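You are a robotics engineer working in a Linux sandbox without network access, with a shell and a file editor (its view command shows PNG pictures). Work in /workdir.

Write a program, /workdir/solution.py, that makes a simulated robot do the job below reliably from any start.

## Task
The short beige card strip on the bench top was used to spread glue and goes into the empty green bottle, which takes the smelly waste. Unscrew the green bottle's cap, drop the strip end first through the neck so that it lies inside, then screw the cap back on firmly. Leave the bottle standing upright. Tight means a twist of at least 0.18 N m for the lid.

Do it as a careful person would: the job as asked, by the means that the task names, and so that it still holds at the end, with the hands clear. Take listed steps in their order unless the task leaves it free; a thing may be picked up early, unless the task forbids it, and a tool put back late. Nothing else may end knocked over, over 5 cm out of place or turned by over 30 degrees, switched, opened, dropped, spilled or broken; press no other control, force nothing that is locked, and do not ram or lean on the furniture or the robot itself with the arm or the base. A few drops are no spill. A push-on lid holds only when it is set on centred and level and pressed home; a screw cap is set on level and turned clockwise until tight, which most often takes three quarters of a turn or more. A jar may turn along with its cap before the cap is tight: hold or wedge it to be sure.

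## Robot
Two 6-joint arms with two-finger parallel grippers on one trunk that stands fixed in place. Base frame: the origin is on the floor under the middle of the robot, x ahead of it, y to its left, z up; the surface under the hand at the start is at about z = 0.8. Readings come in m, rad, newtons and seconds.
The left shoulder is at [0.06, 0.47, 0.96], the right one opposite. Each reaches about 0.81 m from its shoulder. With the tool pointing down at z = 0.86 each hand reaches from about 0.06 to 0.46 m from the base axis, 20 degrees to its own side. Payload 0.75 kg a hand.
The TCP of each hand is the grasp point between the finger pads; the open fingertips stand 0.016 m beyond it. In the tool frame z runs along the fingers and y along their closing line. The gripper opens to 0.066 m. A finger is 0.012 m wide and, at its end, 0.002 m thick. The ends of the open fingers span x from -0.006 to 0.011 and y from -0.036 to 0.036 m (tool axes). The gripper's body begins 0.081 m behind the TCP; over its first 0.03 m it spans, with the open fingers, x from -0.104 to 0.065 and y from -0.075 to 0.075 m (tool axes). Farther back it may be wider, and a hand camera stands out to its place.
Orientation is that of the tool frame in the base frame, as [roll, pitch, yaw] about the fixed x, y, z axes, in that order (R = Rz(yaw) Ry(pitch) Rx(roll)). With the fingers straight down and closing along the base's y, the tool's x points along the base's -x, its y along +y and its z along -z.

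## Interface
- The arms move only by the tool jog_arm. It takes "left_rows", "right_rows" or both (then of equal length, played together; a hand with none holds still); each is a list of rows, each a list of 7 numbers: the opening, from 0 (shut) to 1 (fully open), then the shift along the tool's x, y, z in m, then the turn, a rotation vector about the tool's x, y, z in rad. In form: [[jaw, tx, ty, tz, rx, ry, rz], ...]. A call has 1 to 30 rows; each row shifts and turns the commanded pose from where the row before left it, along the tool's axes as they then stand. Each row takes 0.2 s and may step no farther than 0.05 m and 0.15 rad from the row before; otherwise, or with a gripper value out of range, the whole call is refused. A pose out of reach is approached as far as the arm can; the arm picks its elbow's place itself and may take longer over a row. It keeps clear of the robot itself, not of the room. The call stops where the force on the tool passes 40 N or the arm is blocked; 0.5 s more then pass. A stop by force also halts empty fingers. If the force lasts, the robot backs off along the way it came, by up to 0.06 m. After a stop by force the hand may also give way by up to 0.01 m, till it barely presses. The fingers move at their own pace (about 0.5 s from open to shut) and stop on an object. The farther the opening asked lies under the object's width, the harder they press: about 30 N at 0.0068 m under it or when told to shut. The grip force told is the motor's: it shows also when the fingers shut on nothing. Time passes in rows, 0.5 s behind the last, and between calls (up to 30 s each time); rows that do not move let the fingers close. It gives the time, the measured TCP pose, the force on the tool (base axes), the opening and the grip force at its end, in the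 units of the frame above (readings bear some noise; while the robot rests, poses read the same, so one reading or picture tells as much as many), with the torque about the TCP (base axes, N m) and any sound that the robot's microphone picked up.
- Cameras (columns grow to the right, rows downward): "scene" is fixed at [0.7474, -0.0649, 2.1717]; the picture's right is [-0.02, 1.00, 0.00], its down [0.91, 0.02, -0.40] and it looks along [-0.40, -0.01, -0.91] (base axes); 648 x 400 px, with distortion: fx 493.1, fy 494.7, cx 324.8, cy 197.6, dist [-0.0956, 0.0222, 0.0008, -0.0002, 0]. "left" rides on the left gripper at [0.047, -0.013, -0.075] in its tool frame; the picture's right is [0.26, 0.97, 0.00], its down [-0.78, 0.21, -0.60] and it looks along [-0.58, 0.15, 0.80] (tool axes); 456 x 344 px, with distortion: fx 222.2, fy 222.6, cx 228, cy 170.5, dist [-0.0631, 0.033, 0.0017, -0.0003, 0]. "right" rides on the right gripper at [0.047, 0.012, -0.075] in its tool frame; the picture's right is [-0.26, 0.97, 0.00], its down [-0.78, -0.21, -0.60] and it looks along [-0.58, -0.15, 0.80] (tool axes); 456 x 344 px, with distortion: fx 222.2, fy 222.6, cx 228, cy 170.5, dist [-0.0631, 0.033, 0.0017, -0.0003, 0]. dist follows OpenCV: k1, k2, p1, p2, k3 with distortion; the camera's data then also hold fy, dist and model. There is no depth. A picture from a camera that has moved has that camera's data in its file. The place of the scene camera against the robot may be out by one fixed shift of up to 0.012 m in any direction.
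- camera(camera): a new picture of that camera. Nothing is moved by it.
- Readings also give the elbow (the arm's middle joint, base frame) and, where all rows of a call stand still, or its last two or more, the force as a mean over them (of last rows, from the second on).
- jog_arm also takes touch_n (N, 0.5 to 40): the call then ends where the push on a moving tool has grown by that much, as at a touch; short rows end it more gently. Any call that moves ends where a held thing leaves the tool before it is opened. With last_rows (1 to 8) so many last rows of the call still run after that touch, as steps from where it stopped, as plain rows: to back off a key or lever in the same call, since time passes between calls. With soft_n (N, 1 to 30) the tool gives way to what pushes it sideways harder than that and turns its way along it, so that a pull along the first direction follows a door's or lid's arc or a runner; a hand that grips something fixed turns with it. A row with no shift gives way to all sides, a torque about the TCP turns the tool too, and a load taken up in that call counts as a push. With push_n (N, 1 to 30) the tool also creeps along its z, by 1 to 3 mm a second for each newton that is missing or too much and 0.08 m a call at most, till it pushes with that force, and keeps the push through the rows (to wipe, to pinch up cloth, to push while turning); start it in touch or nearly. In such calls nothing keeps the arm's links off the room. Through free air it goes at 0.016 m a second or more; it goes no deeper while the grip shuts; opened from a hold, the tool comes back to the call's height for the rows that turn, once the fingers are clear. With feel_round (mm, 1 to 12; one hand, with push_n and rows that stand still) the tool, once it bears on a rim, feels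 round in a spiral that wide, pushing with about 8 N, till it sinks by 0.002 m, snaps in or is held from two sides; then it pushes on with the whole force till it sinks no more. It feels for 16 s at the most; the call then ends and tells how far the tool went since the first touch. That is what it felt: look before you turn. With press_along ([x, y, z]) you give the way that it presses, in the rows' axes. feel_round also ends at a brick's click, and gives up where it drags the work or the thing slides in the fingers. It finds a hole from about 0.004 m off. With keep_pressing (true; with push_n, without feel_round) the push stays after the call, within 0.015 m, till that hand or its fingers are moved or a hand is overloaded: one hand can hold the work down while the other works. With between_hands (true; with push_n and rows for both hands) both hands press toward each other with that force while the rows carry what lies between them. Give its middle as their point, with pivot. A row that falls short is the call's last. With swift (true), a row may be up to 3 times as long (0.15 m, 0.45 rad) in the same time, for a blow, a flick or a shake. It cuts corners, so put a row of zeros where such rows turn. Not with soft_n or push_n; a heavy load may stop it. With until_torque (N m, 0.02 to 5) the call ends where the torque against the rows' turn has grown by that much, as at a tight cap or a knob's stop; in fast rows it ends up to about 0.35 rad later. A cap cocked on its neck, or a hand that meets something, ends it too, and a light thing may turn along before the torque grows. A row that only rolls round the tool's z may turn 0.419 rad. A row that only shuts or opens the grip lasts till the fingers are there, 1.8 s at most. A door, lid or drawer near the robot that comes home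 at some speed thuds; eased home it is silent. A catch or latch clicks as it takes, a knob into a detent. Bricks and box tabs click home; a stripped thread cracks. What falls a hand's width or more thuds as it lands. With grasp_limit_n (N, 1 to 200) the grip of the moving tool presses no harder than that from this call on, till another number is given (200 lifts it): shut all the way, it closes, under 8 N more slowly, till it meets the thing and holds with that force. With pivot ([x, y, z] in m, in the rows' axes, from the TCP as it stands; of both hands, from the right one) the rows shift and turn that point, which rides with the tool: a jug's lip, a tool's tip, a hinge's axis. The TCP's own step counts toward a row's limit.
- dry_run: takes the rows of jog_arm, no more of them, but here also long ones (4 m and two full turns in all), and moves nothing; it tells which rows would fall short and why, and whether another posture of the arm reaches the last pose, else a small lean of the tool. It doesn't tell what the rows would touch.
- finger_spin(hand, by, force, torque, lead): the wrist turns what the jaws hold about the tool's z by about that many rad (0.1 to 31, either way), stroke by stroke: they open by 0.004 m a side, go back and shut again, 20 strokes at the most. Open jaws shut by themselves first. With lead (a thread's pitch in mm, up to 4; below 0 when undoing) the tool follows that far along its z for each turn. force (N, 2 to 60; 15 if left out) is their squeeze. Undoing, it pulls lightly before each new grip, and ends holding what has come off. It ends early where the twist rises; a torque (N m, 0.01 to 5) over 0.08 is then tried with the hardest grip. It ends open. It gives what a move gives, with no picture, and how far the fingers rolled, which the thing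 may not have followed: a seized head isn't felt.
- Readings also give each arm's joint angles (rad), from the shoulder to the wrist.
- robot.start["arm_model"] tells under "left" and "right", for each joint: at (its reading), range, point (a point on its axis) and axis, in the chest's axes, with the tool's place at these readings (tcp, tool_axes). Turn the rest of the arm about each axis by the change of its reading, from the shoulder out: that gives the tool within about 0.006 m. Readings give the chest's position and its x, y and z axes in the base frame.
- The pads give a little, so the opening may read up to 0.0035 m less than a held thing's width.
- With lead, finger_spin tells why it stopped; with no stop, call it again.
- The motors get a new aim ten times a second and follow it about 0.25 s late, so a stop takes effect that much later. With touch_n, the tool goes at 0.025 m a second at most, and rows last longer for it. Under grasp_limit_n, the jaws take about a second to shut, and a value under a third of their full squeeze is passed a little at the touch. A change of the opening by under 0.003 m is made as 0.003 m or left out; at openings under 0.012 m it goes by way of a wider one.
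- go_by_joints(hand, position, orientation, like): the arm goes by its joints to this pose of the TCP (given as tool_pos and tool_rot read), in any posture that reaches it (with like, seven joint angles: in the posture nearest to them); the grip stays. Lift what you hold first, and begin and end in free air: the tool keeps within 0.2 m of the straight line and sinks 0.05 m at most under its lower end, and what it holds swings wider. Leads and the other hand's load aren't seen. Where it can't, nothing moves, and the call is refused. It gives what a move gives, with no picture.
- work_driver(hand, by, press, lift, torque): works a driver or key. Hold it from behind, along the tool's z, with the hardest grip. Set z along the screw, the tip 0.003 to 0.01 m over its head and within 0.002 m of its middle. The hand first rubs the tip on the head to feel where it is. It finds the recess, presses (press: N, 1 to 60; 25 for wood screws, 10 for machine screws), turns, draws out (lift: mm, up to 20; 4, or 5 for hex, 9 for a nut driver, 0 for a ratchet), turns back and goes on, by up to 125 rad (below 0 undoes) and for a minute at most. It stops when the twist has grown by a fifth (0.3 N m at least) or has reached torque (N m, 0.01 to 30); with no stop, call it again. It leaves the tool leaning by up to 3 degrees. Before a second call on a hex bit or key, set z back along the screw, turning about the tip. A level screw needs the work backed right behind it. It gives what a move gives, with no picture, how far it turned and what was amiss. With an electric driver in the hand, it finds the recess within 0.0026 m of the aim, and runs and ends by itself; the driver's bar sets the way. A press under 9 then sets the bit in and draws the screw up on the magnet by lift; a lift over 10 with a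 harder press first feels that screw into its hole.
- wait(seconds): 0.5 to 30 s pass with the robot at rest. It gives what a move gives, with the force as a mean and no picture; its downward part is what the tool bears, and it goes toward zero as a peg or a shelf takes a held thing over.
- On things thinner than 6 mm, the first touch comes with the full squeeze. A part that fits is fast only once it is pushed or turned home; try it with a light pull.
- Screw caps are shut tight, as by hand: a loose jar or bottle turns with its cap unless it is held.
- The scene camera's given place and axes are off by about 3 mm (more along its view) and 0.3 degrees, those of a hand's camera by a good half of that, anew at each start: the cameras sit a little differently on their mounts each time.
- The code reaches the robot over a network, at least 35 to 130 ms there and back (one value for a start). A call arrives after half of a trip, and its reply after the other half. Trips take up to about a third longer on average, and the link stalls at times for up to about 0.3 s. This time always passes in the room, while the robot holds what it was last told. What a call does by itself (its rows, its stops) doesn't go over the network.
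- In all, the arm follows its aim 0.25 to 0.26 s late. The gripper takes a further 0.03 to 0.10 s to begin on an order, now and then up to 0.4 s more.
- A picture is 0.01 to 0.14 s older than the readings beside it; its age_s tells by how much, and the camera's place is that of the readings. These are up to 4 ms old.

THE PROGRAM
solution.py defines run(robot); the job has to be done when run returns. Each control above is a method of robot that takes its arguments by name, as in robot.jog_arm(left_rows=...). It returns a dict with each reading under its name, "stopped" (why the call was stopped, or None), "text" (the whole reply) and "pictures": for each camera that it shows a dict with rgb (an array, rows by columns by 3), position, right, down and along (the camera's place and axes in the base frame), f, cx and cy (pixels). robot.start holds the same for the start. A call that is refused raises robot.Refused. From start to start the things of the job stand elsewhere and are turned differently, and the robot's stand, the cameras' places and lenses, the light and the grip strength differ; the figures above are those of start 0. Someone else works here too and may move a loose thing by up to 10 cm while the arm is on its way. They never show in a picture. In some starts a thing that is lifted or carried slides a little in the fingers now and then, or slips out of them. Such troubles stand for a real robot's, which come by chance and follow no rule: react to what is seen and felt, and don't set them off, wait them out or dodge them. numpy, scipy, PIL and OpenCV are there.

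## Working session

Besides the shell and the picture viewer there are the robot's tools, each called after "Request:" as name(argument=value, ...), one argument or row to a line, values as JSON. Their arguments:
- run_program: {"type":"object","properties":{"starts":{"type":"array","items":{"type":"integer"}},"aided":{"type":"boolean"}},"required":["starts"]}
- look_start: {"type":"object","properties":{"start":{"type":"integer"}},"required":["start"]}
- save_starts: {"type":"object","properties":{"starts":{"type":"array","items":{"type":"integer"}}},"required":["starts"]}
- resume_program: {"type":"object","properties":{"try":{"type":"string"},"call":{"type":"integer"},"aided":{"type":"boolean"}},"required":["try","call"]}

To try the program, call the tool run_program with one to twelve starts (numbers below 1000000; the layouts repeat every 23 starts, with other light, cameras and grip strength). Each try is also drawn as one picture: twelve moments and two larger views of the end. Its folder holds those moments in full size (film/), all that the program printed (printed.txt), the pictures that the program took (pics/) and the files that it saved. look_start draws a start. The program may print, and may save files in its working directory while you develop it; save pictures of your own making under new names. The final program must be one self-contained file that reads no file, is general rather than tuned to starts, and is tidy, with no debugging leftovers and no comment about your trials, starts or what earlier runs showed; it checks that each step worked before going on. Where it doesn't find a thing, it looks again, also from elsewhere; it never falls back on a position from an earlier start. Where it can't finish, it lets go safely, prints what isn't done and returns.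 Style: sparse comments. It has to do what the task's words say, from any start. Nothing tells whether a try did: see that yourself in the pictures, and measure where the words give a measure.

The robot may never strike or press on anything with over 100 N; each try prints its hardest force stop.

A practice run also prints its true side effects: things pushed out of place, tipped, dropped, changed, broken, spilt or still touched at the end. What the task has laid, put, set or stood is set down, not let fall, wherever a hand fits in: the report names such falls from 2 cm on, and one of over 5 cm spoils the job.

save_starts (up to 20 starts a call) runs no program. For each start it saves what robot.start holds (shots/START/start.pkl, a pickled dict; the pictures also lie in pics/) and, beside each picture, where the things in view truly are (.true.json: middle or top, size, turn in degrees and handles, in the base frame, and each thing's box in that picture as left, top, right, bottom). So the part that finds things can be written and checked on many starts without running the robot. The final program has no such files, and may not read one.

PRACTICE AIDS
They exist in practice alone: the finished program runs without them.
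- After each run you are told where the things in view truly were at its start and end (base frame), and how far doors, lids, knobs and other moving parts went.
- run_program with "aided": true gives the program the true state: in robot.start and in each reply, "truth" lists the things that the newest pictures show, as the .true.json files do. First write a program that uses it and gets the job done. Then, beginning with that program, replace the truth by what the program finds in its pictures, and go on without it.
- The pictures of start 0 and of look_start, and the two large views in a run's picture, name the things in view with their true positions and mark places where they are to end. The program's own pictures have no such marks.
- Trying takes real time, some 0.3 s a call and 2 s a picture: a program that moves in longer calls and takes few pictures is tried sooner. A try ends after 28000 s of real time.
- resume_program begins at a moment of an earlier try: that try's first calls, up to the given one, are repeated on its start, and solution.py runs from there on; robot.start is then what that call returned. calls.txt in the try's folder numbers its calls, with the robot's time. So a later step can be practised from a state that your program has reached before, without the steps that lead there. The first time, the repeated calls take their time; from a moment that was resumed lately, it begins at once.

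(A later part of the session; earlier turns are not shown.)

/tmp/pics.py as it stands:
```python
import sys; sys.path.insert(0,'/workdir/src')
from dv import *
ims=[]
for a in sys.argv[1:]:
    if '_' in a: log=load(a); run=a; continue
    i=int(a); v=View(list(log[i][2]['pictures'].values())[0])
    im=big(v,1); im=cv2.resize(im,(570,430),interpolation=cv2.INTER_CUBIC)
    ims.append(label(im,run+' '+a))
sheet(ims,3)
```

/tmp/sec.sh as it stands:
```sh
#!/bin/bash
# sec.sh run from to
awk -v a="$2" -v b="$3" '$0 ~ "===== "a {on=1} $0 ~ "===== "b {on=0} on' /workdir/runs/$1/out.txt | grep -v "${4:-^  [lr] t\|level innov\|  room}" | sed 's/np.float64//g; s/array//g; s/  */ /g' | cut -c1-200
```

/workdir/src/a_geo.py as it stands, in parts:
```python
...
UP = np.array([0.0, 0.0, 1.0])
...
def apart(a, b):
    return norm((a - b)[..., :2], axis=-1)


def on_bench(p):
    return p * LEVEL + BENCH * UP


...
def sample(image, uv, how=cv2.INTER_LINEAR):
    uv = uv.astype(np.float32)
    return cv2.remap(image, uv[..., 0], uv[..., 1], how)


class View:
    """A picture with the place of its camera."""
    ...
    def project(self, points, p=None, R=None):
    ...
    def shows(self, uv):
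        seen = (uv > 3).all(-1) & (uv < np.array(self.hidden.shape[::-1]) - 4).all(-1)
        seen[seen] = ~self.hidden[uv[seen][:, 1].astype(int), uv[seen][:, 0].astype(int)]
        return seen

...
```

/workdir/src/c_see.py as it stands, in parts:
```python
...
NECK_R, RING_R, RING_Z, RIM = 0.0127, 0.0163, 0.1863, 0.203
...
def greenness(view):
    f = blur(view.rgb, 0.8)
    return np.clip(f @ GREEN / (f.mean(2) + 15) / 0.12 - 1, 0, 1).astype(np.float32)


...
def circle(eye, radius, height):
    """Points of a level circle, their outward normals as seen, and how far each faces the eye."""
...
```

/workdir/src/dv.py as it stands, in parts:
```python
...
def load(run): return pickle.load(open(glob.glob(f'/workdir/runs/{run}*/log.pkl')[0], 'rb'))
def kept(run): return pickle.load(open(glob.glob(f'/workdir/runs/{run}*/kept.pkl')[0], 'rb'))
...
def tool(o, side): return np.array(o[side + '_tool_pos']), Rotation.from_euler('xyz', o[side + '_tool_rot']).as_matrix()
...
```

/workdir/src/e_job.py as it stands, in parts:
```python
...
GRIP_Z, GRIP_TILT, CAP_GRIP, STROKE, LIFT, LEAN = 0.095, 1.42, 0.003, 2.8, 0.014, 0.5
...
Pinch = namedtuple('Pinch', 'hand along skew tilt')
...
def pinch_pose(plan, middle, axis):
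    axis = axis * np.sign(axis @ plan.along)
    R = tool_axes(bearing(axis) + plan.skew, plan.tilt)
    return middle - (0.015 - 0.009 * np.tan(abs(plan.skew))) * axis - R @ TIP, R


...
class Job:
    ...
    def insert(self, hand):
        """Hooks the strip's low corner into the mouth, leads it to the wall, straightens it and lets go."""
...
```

View /workdir/start0/pics/000_scene.png

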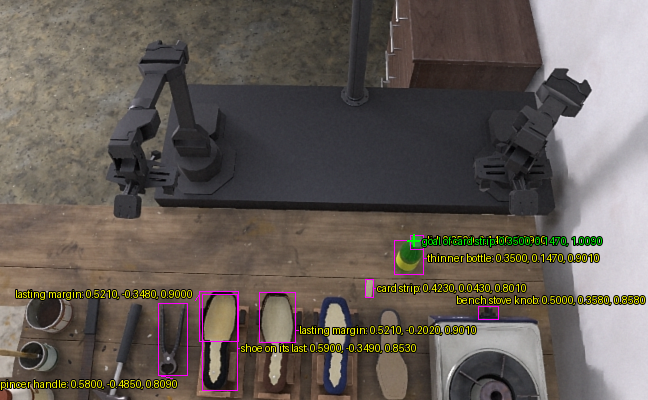

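```bash
cd /workdir/runs; for r in 027_start6 027_start8 027_start21; do echo == $r; grep -B2 -A1 'nudge' $r/out.txt | sed 's/  */ /g' | cut -c1-150 | head -50; done
```

```text
== 027_start6
 r t45 [0.2492 0.1025 0.9123] err [ 0.3 -0.8 3. ] [ 0.3 -0.2 0. ] F [ -3.7 -12.3 3.4] gap 0.0541 q [ 1.3 0.6 1.8 -0. -0.8 -0.1]
 r t47 [0.2489 0.1035 0.8963] err [-0.3 1. 3. ] [ 0.2 0. -0.1] F [ -3.1 -13. 9.2] gap 0.0541 q [ 1.3 0.7 1.8 -0. -0.8 -0.1]
 nudge [-0. -0. -0.003] [0.249 0.1038 0.8965] [-2.4 -8.4 9.6]
 nudge [0. 0. 0.0062] [0.2491 0.104 0.8964] [-0.4 -4.1 1.4]
 r grip 0.066 0.066 0.0 [0.249 0.1039 0.8946]
--
 l t92 [0.3127 0.3409 0.8304] err [-0.3 0.9 -0.6] [0. 0.1 0.3] F [ 1.1 -2. 6.8] gap 0.0307 q [-0.5 0.1 2.4 0. 0.7 -0.4]
 l t94 [0.3132 0.3405 0.8197] err [0.2 0.5 2.7] [ 0.3 -0.2 -0.6] F [ 1.4 0.6 17.2] gap 0.0307 q [-0.5 0.1 2.4 0. 0.6 -0.4]
 nudge [-0. -0. -0.003] [0.3136 0.34 0.8194] [-4.8 3.5 25.5]
 nudge [0. 0. 0.0054] [0.3135 0.3401 0.8196] [-1.8 -0.6 3.1]
 l grip 0.066 0.0658 0.0 [0.3132 0.3403 0.8195]
--
 r t265 [ 0.4453 -0.0815 0.8288] err [-2.8 1.4 -0.8] [-0.1 0.3 0.1] F [ 0.7 18.8 -3.8] gap 0.0389 q [ 0.9 0.8 1.1 -0.4 1.2 1.6]
 r t267 [ 0.4469 -0.0791 0.8263] err [-1.1 3.9 10.6] [ 0.5 -0.8 0.1] F [-22.7 -6.3 16.4] gap 0.0381 q [ 0.9 0.8 1.1 -0.5 1.2 1.7]
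 nudge [-0. -0. -0.003] [ 0.447 -0.0781 0.8252] [-20.4 -6.2 18. ]
 nudge [-0. -0. -0.003] [ 0.4472 -0.077 0.824 ] [-15.5 3.9 18.7]
 nudge [-0. -0. -0.003] [ 0.4474 -0.0767 0.823 ] [-18.2 1.7 20.6]
 nudge [-0. -0. -0.003] [ 0.4476 -0.0766 0.8228] [-28. -11. 22.4]
 nudge [0. 0. 0.012] [ 0.4471 -0.078 0.8228] [-25.4 -13.3 12.1]
 r grip 0 0.0219 5.8 [ 0.4515 -0.0824 0.8225]
 nudge [0. 0. 0.002] [ 0.4515 -0.0825 0.8226] [-21. -11.1 10.4]
 r grip 0 0.0216 5.1 [ 0.4515 -0.0825 0.8225]
 nudge [0. 0. 0.002] [ 0.4515 -0.0826 0.8226] [-18.5 -8.4 9.2]
 r grip 0 0.0213 3.9 [ 0.4515 -0.0827 0.8226]
 nudge [0. 0. 0.002] [ 0.4515 -0.0828 0.8226] [-15.3 -3.5 8.4]
 r grip 0 0.0211 3.6 [ 0.4516 -0.0831 0.8226]
 nudge [0. 0. 0.002] [ 0.4517 -0.0833 0.8225] [ 3. 20.7 9.5]
STOP stopped in row 5 (right hand): the held thing left the tool; the commanded pose is now the measured one
--
 r t331 [ 0.4447 -0.0805 0.8293] err [-0.3 -0.6 -0.3] [ 0.1 -0.2 0.1] F [1.3 4.9 5.1] gap 0.04 q [ 1. 0.8 1.2 -0.6 1.1 1.6]
 r t333 [ 0.4468 -0.0781 0.8231] err [1.8 1.9 7.5] [ 0.3 -0.4 0.2] F [-13. -14.7 11.4] gap 0.0406 q [ 1. 0.8 1.2 -0.6 1.1 1.6]
 nudge [-0. -0. -0.003] [ 0.4471 -0.0777 0.823 ] [-17.3 -20.2 13.3]
 nudge [0. 0. 0.0104] [ 0.4471 -0.0776 0.8229] [ -9.4 -11.4 2.9]
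 r grip 0 0.0175 5.8 [ 0.4478 -0.0773 0.8229]
--
 r t505 [0.2979 0.0447 0.9043] err [-0.4 0.5 -4. ] [-0.1 0.3 0.2] F [ 5.1 13.6 -10.2] gap 0.0541 q [ 1.2 0.6 2. 0. -0.9 -0.1]
 r t507 [0.2976 0.0446 0.8968] err [-0.4 -0.1 4.5] [ 0.1 -0.1 0. ] F [-4.5 -9.3 7.5] gap 0.0541 q [ 1.2 0.6 2. 0. -0.9 -0.1]
 nudge [-0. -0. -0.003] [0.2983 0.0457 0.8936] [-5.3 -7.9 6.7]
 nudge [-0. -0. -0.003] [0.2984 0.0459 0.8933] [-4.2 -8.3 7.8]
 nudge [0. 0. 0.007] [0.2986 0.046 0.8932] [ 0.1 -1.1 -1.7]
 r grip 0.066 0.066 0.0 [0.2984 0.0461 0.8924]
== 027_start8
 r t41 [0.2978 0.1632 0.9073] err [-0.8 0.1 -1.5] [-0.1 -0.1 0. ] F [ 7.7 18.4 -8.6] gap 0.056 q [ 1.2 0.8 1.5 0. -0.6 -0. ]
 r t43 [0.2958 0.1634 0.8953] err [-2.1 0.2 2.5] [-0.1 0.3 0.5] F [ -4.8 -13.8 5.6] gap 0.056 q [ 1.2 0.8 1.5 0. -0.6 -0. ]
 nudge [-0. -0. -0.003] [0.296 0.1638 0.8949] [ -5.3 -13.3 7.4]
 nudge [0. 0. 0.005] [0.2964 0.1643 0.8951] [ -4.8 -12.5 2.5]
 r grip 0.066 0.0659 0.0 [0.2965 0.1645 0.8954]
--
 l t89 [0.3623 0.3606 0.8292] err [-0.7 0.6 -1.8] [-0. 0.2 0.3] F [-0.3 0.1 4.3] gap 0.031 q [-0.3 0.2 2.2 -0. 0.8 -0.3]
 l t91 [0.3645 0.3608 0.8228] err [1.5 0.8 5.8] [ 0.2 -0.1 -0.2] F [-3.4 4. 25.3] gap 0.031 q [-0.3 0.2 2.2 -0. 0.8 -0.3]
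 nudge [-0. -0. -0.003] [0.3645 0.3608 0.8228] [-3.2 4.3 32.4]
 nudge [0. 0. 0.0088] [0.3642 0.3607 0.8228] [-0.6 2.7 4.7]
 l grip 0.066 0.0659 0.0 [0.3647 0.3614 0.8232]
--
 l t195 [0.467 0.1174 0.8302] err [ 0.2 -0.4 0.6] [-0. 0.4 0. ] F [-10.9 8.4 3.7] gap 0.04 q [-0.6 0.6 1.6 -0.5 0.6 0.9]
 l t197 [0.4701 0.1163 0.8232] err [ 3.3 -1.5 7.6] [-0.3 -0.7 -0.1] F [ 0.2 4.5 14.8] gap 0.0403 q [-0.6 0.6 1.6 -0.5 0.5 0.9]
 nudge [-0. -0. -0.003] [0.4704 0.1161 0.8232] [-0.6 5.7 17. ]
 nudge [0. 0. 0.0106] [0.4701 0.1162 0.8231] [ 3. -0.8 3.8]
 l grip 0 0.0176 5.2 [0.4687 0.1163 0.8232]
--
 r t396 [0.3523 0.1519 0.9079] err [-1.6 -1.3 0.6] [-0.1 0.4 -0.1] F [ -7.2 -16.3 3.6] gap 0.0557 q [ 1.1 0.8 1.5 0. -0.6 -0. ]
 r t398 [0.3534 0.1542 0.8932] err [1.1 2.4 1.9] [ 0.2 -0.2 0.1] F [ -6.8 -12.7 6.5] gap 0.0557 q [ 1.1 0.8 1.4 0. -0.6 -0. ]
 nudge [-0. -0. -0.003] [0.3535 0.1544 0.8931] [ -4.7 -11.5 6.9]
 nudge [0. 0. 0.0048] [0.3536 0.1546 0.8932] [2.1 1.9 2.1]
 r grip 0.066 0.0656 0.1 [0.3536 0.1543 0.8929]
== 027_start21
 l t36 [0.2942 0.1019 1.0274] err [ 0.7 2.1 -0.2] [0.4 0.3 0. ] F [-8.1 13.3 -6.5] gap 0.0309 q [-1. 0.3 1.3 -0. 1.6 -0.4]
 l t38 [0.294 0.1004 1.0126] err [-0.2 -1.5 1. ] [-0.1 -0.1 -0.1] F [ 6.2 -7.6 14.5] gap 0.0309 q [-1. 0.3 1.3 -0. 1.6 -0.4]
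 nudge [-0. -0. -0.003] [0.2943 0.1003 1.0125] [ 8.1 -8.9 18. ]
 nudge [0. 0. 0.004] [0.294 0.1006 1.0126] [-4.2 8.6 -0.7]
 l grip 0.066 0.066 0.1 [0.2933 0.1013 1.0107]
--
 l t124 [0.3589 0.3409 0.8314] err [-0.1 0.9 0.4] [-0.1 0.4 -0. ] F [ 2.6 -1.3 6.5] gap 0.0312 q [-0.4 0.2 2.1 -0. 0.9 -0.4]
 l t126 [0.3599 0.34 0.8198] err [ 0.9 -0. 2.8] [ 0.1 0.1 -0.1] F [ 1.2 0.8 16.4] gap 0.0312 q [-0.4 0.3 2.1 -0. 0.8 -0.4]
 nudge [-0. -0. -0.003] [0.3611 0.3396 0.8198] [ 2.8 1.2 24. ]
 nudge [0. 0. 0.0058] [0.361 0.3394 0.8198] [-5.8 3.5 6.1]
 l grip 0.066 0.0645 0.1 [0.3613 0.3443 0.8197]
--
 l t164 [0.4459 0.1318 0.829 ] err [ 0.1 -0. -0.6] [-0.2 0.2 0.4] F [-9.8 7.3 3.6] gap 0.04 q [-0.7 0.5 1.7 -0.4 0.5 0.6]
 l t166 [0.4476 0.1306 0.8211] err [ 1.8 -1.2 5.4] [-0.3 -0.4 0.1] F [-1.5 4.1 13.2] gap 0.0398 q [-0.7 0.5 1.7 -0.4 0.4 0.7]
 nudge [-0. -0. -0.003] [0.448 0.1302 0.821 ] [-2.8 4.7 16.7]
 nudge [0. 0. 0.0084] [0.4477 0.1303 0.821 ] [-1. 0.8 2.5]
 l grip 0 0.0177 6.1 [0.4473 0.131 0.8211]
--
 l t184 [0.3176 0.4829 0.8293] err [-0. 2.9 0.7] [ 0.6 -0. 0.3] F [2.8 1.9 7.8] gap 0.0177 q [ 0. -0.1 2.7 -0.1 0. 0.1]
 l t185 [0.3174 0.483 0.8266] err [-0.2 3. 12. ] [0.6 0. 0.3] F [2. 1.5 8.6] gap 0.0177 q [ 0. -0.1 2.7 -0.1 0. 0.1]
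 nudge [-0. -0. -0.003] [0.3173 0.484 0.8233] [2.2 1.1 7.3]
 nudge [-0. -0. -0.003] [0.3173 0.4839 0.8217] [1.3 1.5 8.9]
 nudge [-0. -0. -0.003] [0.3201 0.4833 0.8211] [-1. 0.5 17. ]
 nudge [0. 0. 0.012] [0.3124 0.4829 0.8229] [ 6. 0.7 -11.3]
 l grip 0.066 0.0658 0.2 [0.3122 0.4829 0.823 ]
--
 l t220 [0.3134 0.4835 0.8207] err [-0.6 0.3 5.1] [ 0.1 -0.7 -0.5] F [-19.8 8.8 30.1] gap 0.0395 q [ 0.1 -0. 2.7 -0.9 0.3 1.2]
STOP stopped in row 3 (left hand): the force on the tool passed its limit at 56 N (the readings are from after the stop); the commanded pose is now th
 nudge [-0. -0. -0.003] [0.3131 0.4835 0.8205] [-2.5 -0.1 -0.1]
 nudge [0. 0. 0.0078] [0.3107 0.4829 0.8238] [ 2.7 -2.6 -8.7]
 l grip 0 0.0 0.0 [0.3116 0.4825 0.825 ]
--
 l t301 [0.335 0.4881 0.8295] err [ 0.8 0.6 -0.1] [0.1 0. 0.2] F [ 3.3 -1.2 5.9] gap 0.0398 q [-0.1 0.4 2. 0.2 1.3 -2.9]
 l t302 [0.3336 0.4881 0.8199] err [-0.6 0.7 4.3] [ 0.2 -0.2 -0.2] F [ 1.5 0. 16.8] gap 0.0398 q [-0.1 0.4 2. 0.2 1.3 -2.9]
 nudge [-0. -0. -0.003] [0.3338 0.4883 0.8198] [ 4.5 -0.6 24.6]
 nudge [0. 0. 0.0072] [0.3337 0.4881 0.8198] [ 6. -0.4 10.6]
 l grip 0 0.0198 5.1 [0.3326 0.487 0.8196]
 nudge [0. 0. 0.002] [0.3322 0.4875 0.8199] [-1.9 0. 4. ]
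 l grip 0 0.0174 6.3 [0.3323 0.4876 0.82 ]
--
 l t518 [0.4488 0.2158 1.0226] err [-0.2 -1.5 -3.1] [ 0.1 0.1 -0.1] F [-17.3 10. -8. ] gap 0.0312 q [-0.6 0.4 1.1 -0. 1.7 0.4]
 l t519 [0.4503 0.2167 1.0127] err [1.5 1. 3. ] [-0.2 0. 0.1] F [ 17.2 -12.1 5.7] gap 0.0312 q [-0.6 0.4 1.1 -0. 1.6 0.4]
 nudge [-0. -0. -0.003] [0.4497 0.2169 1.0118] [ 18.8 -11.6 6.8]
 nudge [-0. -0. -0.003] [0.4493 0.2174 1.012 ] [ 17.8 -10.3 8. ]
 nudge [0. 0. 0.0083] [0.4485 0.2181 1.0166] [-6. 3. -7.2]
 l grip 0.066 0.066 0.1 [0.4483 0.2183 1.0169]
```

```bash
cd /workdir; cat /tmp/t5.py; python3 - <<'E'
import json,glob
for n in range(23):
    t=json.load(open(glob.glob(f'/workdir/shots/{n}/pics/*scene.true.json')[0]))['things']
    b=[x for x in t if x['name']=='thinner bottle'][0]; s=[x for x in t if x['name']=='card strip']
    print(n,b['centre'][:2], s and (s[0]['centre'][:2], s[0]['yaw']))
E
```

```text
import sys,time; sys.path.insert(0,'/workdir/src')
from dv import *
from e_job import *
class F: pass
for i in range(23):
    f=F(); f.start=s=pickle.load(open(f'/workdir/shots/{i}/start.pkl','rb')); v=View(s['pictures']['scene']); J=Job(f); J.bench=B=Bench(v)
    if i==7: B.back=0.53
    T={t['name']:t for t in json.load(open(f'/workdir/shots/{i}/pics/000_scene.true.json'))['things']}
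    J.foot=on_bench(np.array(T['thinner bottle']['centre'])); st=T['card strip']; J.strip=on_bench(np.array(st['centre'])),toward(np.radians(st['yaw']))
    t=time.time(); print(i,end=' '); w,p=J.plan(True); print('      hold',J.can_hold(J.foot),'R %.2f L %.2f'%(apart(w,J.right.shoulder),apart(w,J.left.shoulder)),'%.1fs'%(time.time()-t))
0 [0.35, 0.147] ([0.423, 0.043], 174.0)
1 [0.467, 0.112] ([0.48, -0.053], 123.0)
2 [0.389, 0.198] ([0.425, 0.103], 63.0)
3 [0.312, 0.097] ([0.301, 0.003], -118.0)
4 [0.25, 0.159] ([0.381, 0.07], -86.0)
5 [0.388, 0.281] ([0.359, 0.108], 101.0)
6 [0.302, 0.038] ([0.447, -0.084], -80.0)
7 [0.363, 0.266] ([0.411, -0.094], -109.0)
8 [0.353, 0.153] ([0.47, 0.105], 108.0)
9 [0.403, 0.086] ([0.401, 0.004], 164.0)
10 [0.361, 0.089] ([0.406, -0.13], -106.0)
11 [0.479, 0.224] ([0.432, -0.058], 158.0)
12 [0.416, 0.278] ([0.345, -0.037], 88.0)
13 [0.464, 0.296] ([0.472, -0.073], -43.0)
14 [0.464, 0.057] ([0.453, -0.122], -49.0)
15 [0.348, 0.21] ([0.461, -0.115], -105.0)
16 [0.441, 0.25] ([0.366, -0.08], -92.0)
17 [0.402, 0.26] ([0.436, 0.084], 111.0)
18 [0.39, 0.116] ([0.492, -0.026], -97.0)
19 [0.421, 0.093] ([0.378, -0.14], 89.0)
20 [0.471, 0.146] ([0.502, -0.016], -27.0)
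21 [0.453, 0.206] ([0.459, 0.11], 124.0)
22 [0.468, 0.12] ([0.37, 0.045], 90.0)
```

```bash
cd /workdir; /tmp/sec.sh 027_start6 'drop_strip 0' 'screw_on' '^  [lr] t\|level innov\|  room\|nudge\|grip' | cut -c1-170 | head -90
```

```text
===== drop_strip 0
 #57 pic scene tle [0.249, 0.102, 0.901] 179 0 rip [0.447, -0.084, 0.801] -80 0 lid [0.319, 0.343, 0.808] 52 0
strip [((0.3), ([ 0.4493, -0.089 , 0.8 ]), 102)]
plan 4.7 ('right', ([ 0.2 , -0.98, -0. ]), (0.6), 0.8) [0.25 0.099 0.8 ] [0.25 0.099 0.8 ]
 #60 pic right tle [0.249, 0.102, 0.901] 179 0 rip [0.447, -0.084, 0.801] -80 0 lid [0.319, 0.343, 0.808] 52 0
strip [((0.3), ([ 0.4483, -0.0902, 0.8 ]), 102)]
 #62 pic right tle [0.249, 0.102, 0.901] 179 0 rip [0.447, -0.084, 0.801] -80 0 lid [0.319, 0.343, 0.808] 52 0
strip []
Setback in drop_strip: the strip is not where it was
===== drop_strip 1
 #66 pic scene tle [0.249, 0.102, 0.901] 179 0 rip [0.447, -0.084, 0.801] -80 0 lid [0.319, 0.343, 0.808] 52 0
scene bottle [0.236 0.112 0.8 ] 0.99
 #67 pic scene tle [0.249, 0.102, 0.901] 179 0 rip [0.447, -0.084, 0.801] -80 0 lid [0.319, 0.343, 0.808] 52 0
strip [((0.3), ([ 0.4493, -0.0889, 0.8 ]), 102)]
plan 5.2 ('right', ([ 0.2 , -0.98, -0. ]), (0.75), 0.66) [0.236 0.112 0.8 ] [0.236 0.112 0.8 ]
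 #70 pic right tle [0.249, 0.102, 0.901] 179 0 rip [0.447, -0.084, 0.801] -80 0 lid [0.319, 0.343, 0.808] 52 0
strip [((0.3), ([ 0.4489, -0.0884, 0.8 ]), 101)]
 #72 pic right tle [0.249, 0.102, 0.901] 179 0 rip [0.447, -0.084, 0.801] -80 0 lid [0.319, 0.343, 0.808] 52 0
strip []
Setback in drop_strip: the strip is not where it was
===== drop_strip 2
 #76 pic scene tle [0.249, 0.102, 0.901] 179 0 rip [0.447, -0.084, 0.801] -80 0 lid [0.319, 0.343, 0.808] 52 0
scene bottle [0.236 0.112 0.8 ] 0.99
 #77 pic scene tle [0.249, 0.102, 0.901] 179 0 rip [0.447, -0.084, 0.801] -80 0 lid [0.319, 0.343, 0.808] 52 0
strip [((0.3), ([ 0.4493, -0.0889, 0.8 ]), 102)]
plan 8.2 ('right', ([ 0.2 , -0.98, -0. ]), (0.75), 0.66) [0.236 0.112 0.8 ] [0.236 0.112 0.8 ]
 #80 pic right tle [0.249, 0.102, 0.901] 179 0 rip [0.447, -0.084, 0.801] -80 0 lid [0.319, 0.343, 0.808] 52 0
strip [((0.6), ([ 0.4493, -0.0887, 0.8 ]), 101)]
 #82 pic right tle [0.249, 0.102, 0.901] 179 0 rip [0.447, -0.084, 0.801] -80 0 lid [0.319, 0.343, 0.808] 52 0
strip []
Setback in drop_strip: the strip is not where it was
===== drop_strip 3
 #86 pic scene tle [0.249, 0.102, 0.901] 179 0 rip [0.447, -0.084, 0.801] -80 0 lid [0.319, 0.343, 0.808] 52 0
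scene bottle [0.236 0.112 0.8 ] 0.99
 #87 pic scene tle [0.249, 0.102, 0.901] 179 0 rip [0.447, -0.084, 0.801] -80 0 lid [0.319, 0.343, 0.808] 52 0
strip [((0.3), ([ 0.4493, -0.0889, 0.8 ]), 102)]
plan 8.9 ('right', ([ 0.2 , -0.98, -0. ]), (0.45), 0.4) [0.236 0.112 0.8 ] [0.236 0.112 0.8 ]
 #90 pic right tle [0.249, 0.102, 0.901] 179 0 rip [0.447, -0.084, 0.801] -80 0 lid [0.319, 0.343, 0.808] 52 0
strip [((0.2), ([ 0.4491, -0.0882, 0.8 ]), 102)]
 #92 pic right tle [0.249, 0.102, 0.901] 179 0 rip [0.447, -0.084, 0.801] -80 0 lid [0.319, 0.343, 0.808] 52 0
strip [((0.2), ([ 0.4484, -0.089 , 0.8 ]), 101)]
 #98 pic right tle [0.249, 0.102, 0.901] 179 0 rip [0.447, -0.084, 0.801] -80 0 lid [0.319, 0.343, 0.808] 52 0
strip [((0.1), ([ 0.4484, -0.0895, 0.8 ]), 101)]
STOP stopped in row 3 (right hand): the force on the tool passed its limit at 41 N (the readings are from after the stop); the commanded pose is now the me
Setback in drop_strip: stopped in row 3 (right hand): the force on the tool passed its limit at 41 N (the readings are from after the stop); the commanded pose is now the
===== drop_strip 4
 #103 pic scene tle [0.249, 0.102, 0.901] 179 0 rip [0.447, -0.084, 0.801] -80 0 lid [0.319, 0.343, 0.808] 52 0
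scene bottle [0.236 0.112 0.8 ] 0.99
 #104 pic scene tle [0.249, 0.102, 0.901] 179 0 rip [0.447, -0.084, 0.801] -80 0 lid [0.319, 0.343, 0.808] 52 0
strip [((0.3), ([ 0.4493, -0.0889, 0.8 ]), 102)]
plan 9.3 ('right', ([ 0.2 , -0.98, -0. ]), (0.75), 0.4) [0.236 0.112 0.8 ] [0.236 0.112 0.8 ]
 #107 pic right tle [0.249, 0.102, 0.901] 179 0 rip [0.447, -0.084, 0.801] -80 0 lid [0.319, 0.343, 0.808] 52 0
strip [((0.3), ([ 0.4495, -0.0882, 0.8 ]), 102)]
 #109 pic right tle [0.249, 0.102, 0.901] 179 0 rip [0.447, -0.084, 0.801] -80 0 lid [0.319, 0.343, 0.808] 52 0
strip [((0.3), ([ 0.449 , -0.0887, 0.8 ]), 102)]
 #111 pic right tle [0.249, 0.102, 0.901] 179 0 rip [0.447, -0.084, 0.801] -80 0 lid [0.319, 0.343, 0.808] 52 0
strip [((0.3), ([ 0.4488, -0.0891, 0.8 ]), 101)]
STOP stopped in row 5 (right hand): the held thing left the tool; the commanded pose is now the measured one
Setback in drop_strip: stopped in row 5 (right hand): the held thing left the tool; the commanded pose is now the measured one
===== drop_strip 5
STOP stopped in row 1 (right hand): the force on the tool passed its limit at 53 N (the readings are from after the stop); the commanded pose is now the me
 #137 pic scene tle [0.249, 0.102, 0.901] 179 0 rip [0.45, -0.084, 0.801] -50 0 lid [0.319, 0.343, 0.808] 52 0
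scene bottle [0.236 0.112 0.8 ] 0.99
 #138 pic scene tle [0.249, 0.102, 0.901] 179 0 rip [0.45, -0.084, 0.801] -50 0 lid [0.319, 0.343, 0.808] 52 0
strip [((0.5), ([ 0.4517, -0.0883, 0.8 ]), 128)]
plan 2.0 ('right', ([ 0.62, -0.79, -0. ]), (0.45), 0.52) [0.236 0.112 0.8 ] [0.236 0.112 0.8 ]
 #141 pic right tle [0.249, 0.102, 0.901] 179 0 rip [0.45, -0.084, 0.801] -50 0 lid [0.319, 0.343, 0.808] 52 0
strip [((0.4), ([ 0.4522, -0.0883, 0.8 ]), 128)]
 #143 pic right tle [0.249, 0.102, 0.901] 179 0 rip [0.45, -0.084, 0.801] -50 0 lid [0.319, 0.343, 0.808] 52 0
strip [((0.6), ([ 0.4525, -0.0884, 0.8 ]), 128)]
 #145 pic right tle [0.249, 0.102, 0.901] 179 0 rip [0.45, -0.084, 0.801] -50 0 lid [0.319, 0.343, 0.808] 52 0
strip [((0.5), ([ 0.4528, -0.089 , 0.8 ]), 128)]
 #153 pic right tle [0.249, 0.102, 0.901] 179 0 rip [0.457, -0.081, 0.9] -30 1 lid [0.319, 0.343, 0.808] 52 0
held strip [ 0.4 0.2 -2.6] [0.4 1.8 0. ] 0.78
 #156 pic right tle [0.249, 0.102, 0.901] 179 0 rip [0.177, 0.026, 1.047] -26 93 lid [0.319, 0.343, 0.808] 52 0
held strip [ 0. 0.5 -0.2] [ 0.3 -1.5 -0. ] 0.78
bottle [0.2729 0.121 0.8 ] 0.41 [0.2495 0.0993 0.8035] [0.2489 0.1002 1.0065] [-0.3 -0.2 -0. ] [0.34 0.92] 120
 #159 pic right tle [0.249, 0.102, 0.901] 179 0 rip [0.209, 0.052, 1.042] -26 93 lid [0.319, 0.343, 0.808] 52 0
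held strip [ 0. 0.5 -0.4] [ 0.5 0.3 -0. ] 0.89
bottle [0.2683 0.1176 0.8 ] 0.19 [0.2514 0.1018 0.8005] [0.2512 0.1024 1.0035] [-0.2 -0. 0. ] [0.23 0.87] 60
 #163 pic right tle [0.249, 0.102, 0.901] 179 0 rip [0.249, 0.113, 1.03] -26 93 lid [0.319, 0.343, 0.808] 52 0
held strip [0.4 0.5 0.2] [-0.4 6.8 -0. ] 0.95
bottle [0.2868 0.0977 0.8 ] 0.32 [0.2495 0.1 0.8 ] [0.2495 0.0999 1.003 ] [ 0. -0. 0.] [0.57 0.79] 14
CORNER (0.004, -0.004) [ 3.3 0.3 -0.9]
CORNER (0.011, -0.005) [11.1 -8.1 -0.2]
 #166 pic right tle [0.251, 0.111, 0.903] 179 5 rip [0.242, 0.118, 1.019] 19 119 lid [0.319, 0.343, 0.808] 52 0
held strip [-0.1 -0.2 -0. ] [ 0.1 -2.6 0. ] 0.39
Setback in drop_strip: the strip sits badly in the fingers
```

```bash
cd /workdir; python3 /tmp/pics.py 027_start6 60 62 92 98 109 111
```

```text
(no output)
```

View /tmp/m.png

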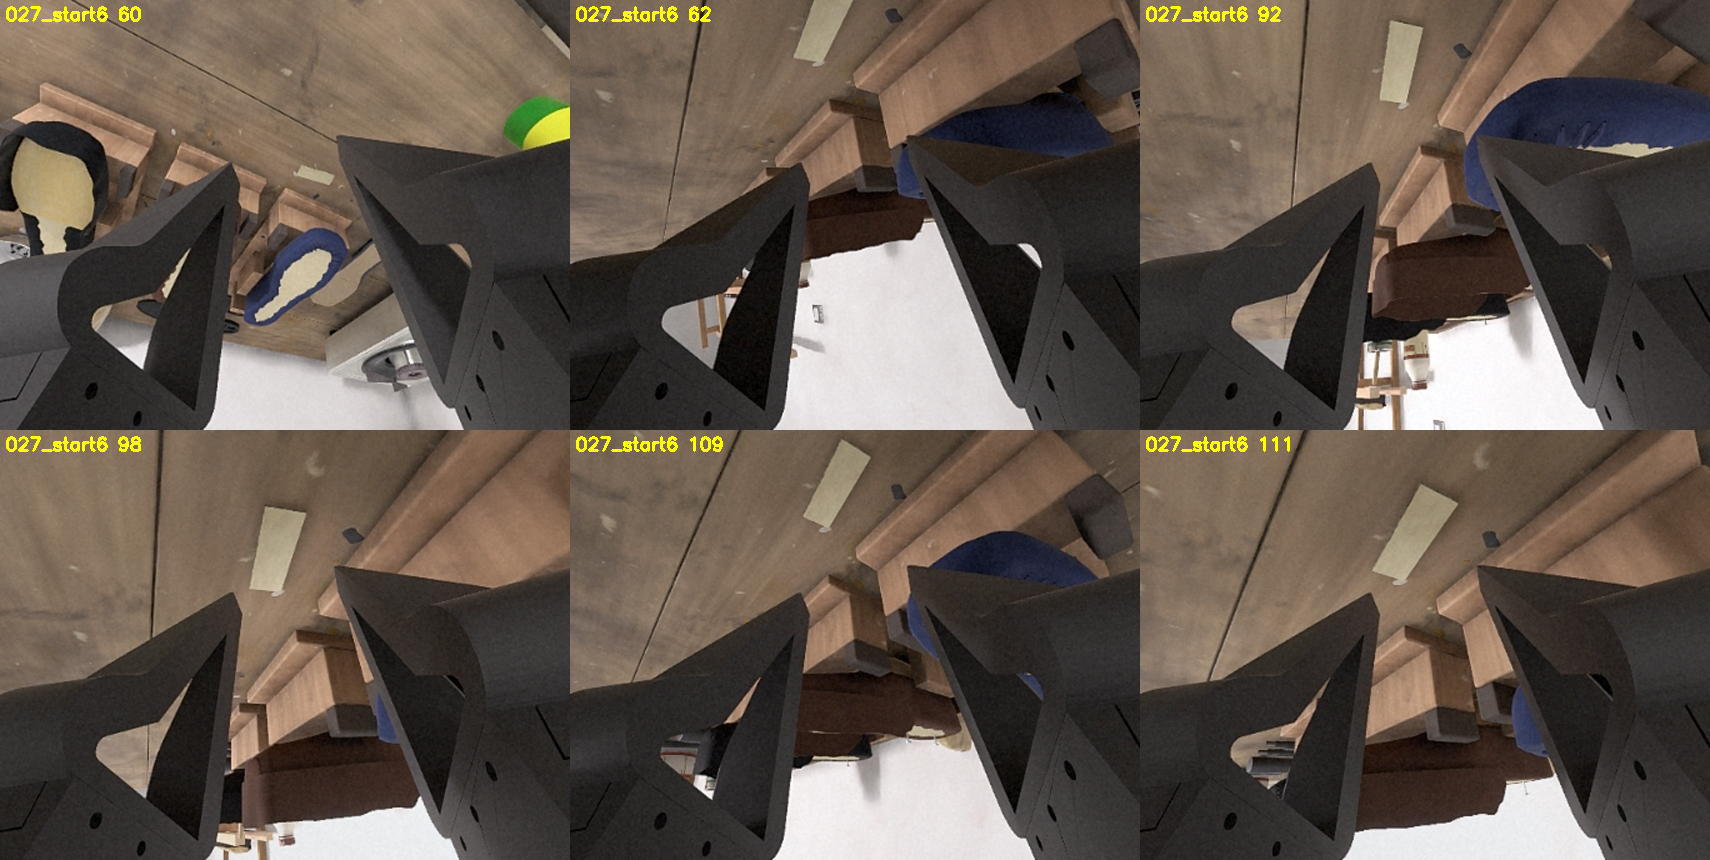

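```bash
cd /workdir/src; cat > /tmp/t11.py <<'E'
import sys; sys.path.insert(0,'/workdir/src')
from dv import *
from e_job import *
s=pickle.load(open('/workdir/shots/0/start.pkl','rb'))
for side in ('right',):
  v=View(s['pictures'][side]); p0,R0=tool(s,side); eye,ea=R0.T@(v.p-p0),R0.T@v.R
  for up,back in ((0.07,0.03),(0.035,0.06),(0.03,0.05),(0.02,0.02),(0.015,0.025),(0.012,0.02)):
    out=[]
    for tilt in (0.4,0.52,0.66,0.8):
      m=1e9; low=0
      for skew in (-0.75,0,0.75):
        ax=np.array([1.,0,0]); mid=np.array([0.4,0,0.8])
        p,R=pinch_pose(Pinch(None,ax,skew,tilt),mid,ax); p=p+up*UP-back*R[:,2]
        c=mid+np.array([[a,b,0.002] for a in(-.031,.031) for b in(-.015,.015)])
        uv=v.project(c,p+R@eye,R@ea); m=min(m,uv[:,1].min()); low=max(low,uv[:,1].max())
      out.append((round(m),round(low)))
    print(side,up,back,out)
# neck check
for run in ('026_start12','026_start20','027_start11','027_start13','027_start21','027_start7','027_start8','027_start6'):
    K=kept(run); log=load(run); foot=None
    for t,i,k in K:
        if t=='bottle': foot=on_bench(k['foot']+GRIP_Z*k['axes'][:,2]) if i!=last_hover(i) else foot if 0 else on_bench(k['foot']) if 0 else on_bench(k['foot']+GRIP_Z*k['axes'][:,2])
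E
sed -i '/# neck check/,$d' /tmp/t11.py; cat >> /tmp/t11.py <<'E'
for run in ('026_start12','026_start20','027_start11','027_start13','027_start21','027_start7','027_start8','027_start6'):
    K=kept(run); log=load(run); foot=None; res=[]
    for t,i,k in K:
        if t=='bottle': foot=on_bench(k['foot'])
        if t=='load' and k['name']=='strip' and foot is not None and apart(k['pose'][0],foot)<0.04:
            v=View(list(log[i][2]['pictures'].values())[0]); v.p,v.R=k['p'],k['R']
            ring=foot+circle(UP,NECK_R,0.195)[0]; near=ring[circle(v.p-foot,NECK_R,0.195)[2]>0.2]
            uv=v.project(near); res.append((i,len(near),int(v.shows(uv).sum()),round(float(sample(greenness(v),uv[None]).mean()),2)))
    print(run,res)
E
python3 /tmp/t11.py
```

```text
right 0.07 0.03 [(-11, 90), (-25, 79), (-41, 66), (-57, 52)]
right 0.035 0.06 [(14, 105), (11, 98), (7, 89), (6, 80)]
right 0.03 0.05 [(19, 113), (16, 106), (14, 97), (13, 89)]
right 0.02 0.02 [(31, 139), (31, 131), (32, 122), (35, 113)]
right 0.015 0.025 [(36, 141), (37, 133), (39, 125), (44, 116)]
right 0.012 0.02 [(40, 147), (42, 140), (46, 132), (52, 123)]
026_start12 [(110, 20, 20, 1.0), (113, 21, 21, 1.0), (117, 19, 19, 0.98)]
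026_start20 [(81, 18, 18, 0.99), (84, 20, 20, 1.0), (88, 19, 19, 0.74)]
027_start11 [(98, 18, 18, 0.88), (101, 20, 20, 1.0), (105, 17, 17, 1.0)]
027_start13 [(107, 20, 20, 0.78), (110, 20, 20, 1.0), (114, 20, 20, 0.83)]
027_start21 [(166, 18, 18, 0.66), (169, 19, 19, 1.0), (173, 18, 18, 0.96)]
027_start7 [(120, 19, 19, 1.0), (123, 20, 20, 1.0), (127, 19, 19, 0.88)]
027_start8 [(105, 18, 18, 0.98), (108, 20, 20, 0.99), (112, 17, 17, 0.77)]
027_start6 [(163, 18, 18, 0.69), (166, 19, 19, 0.85)]
```

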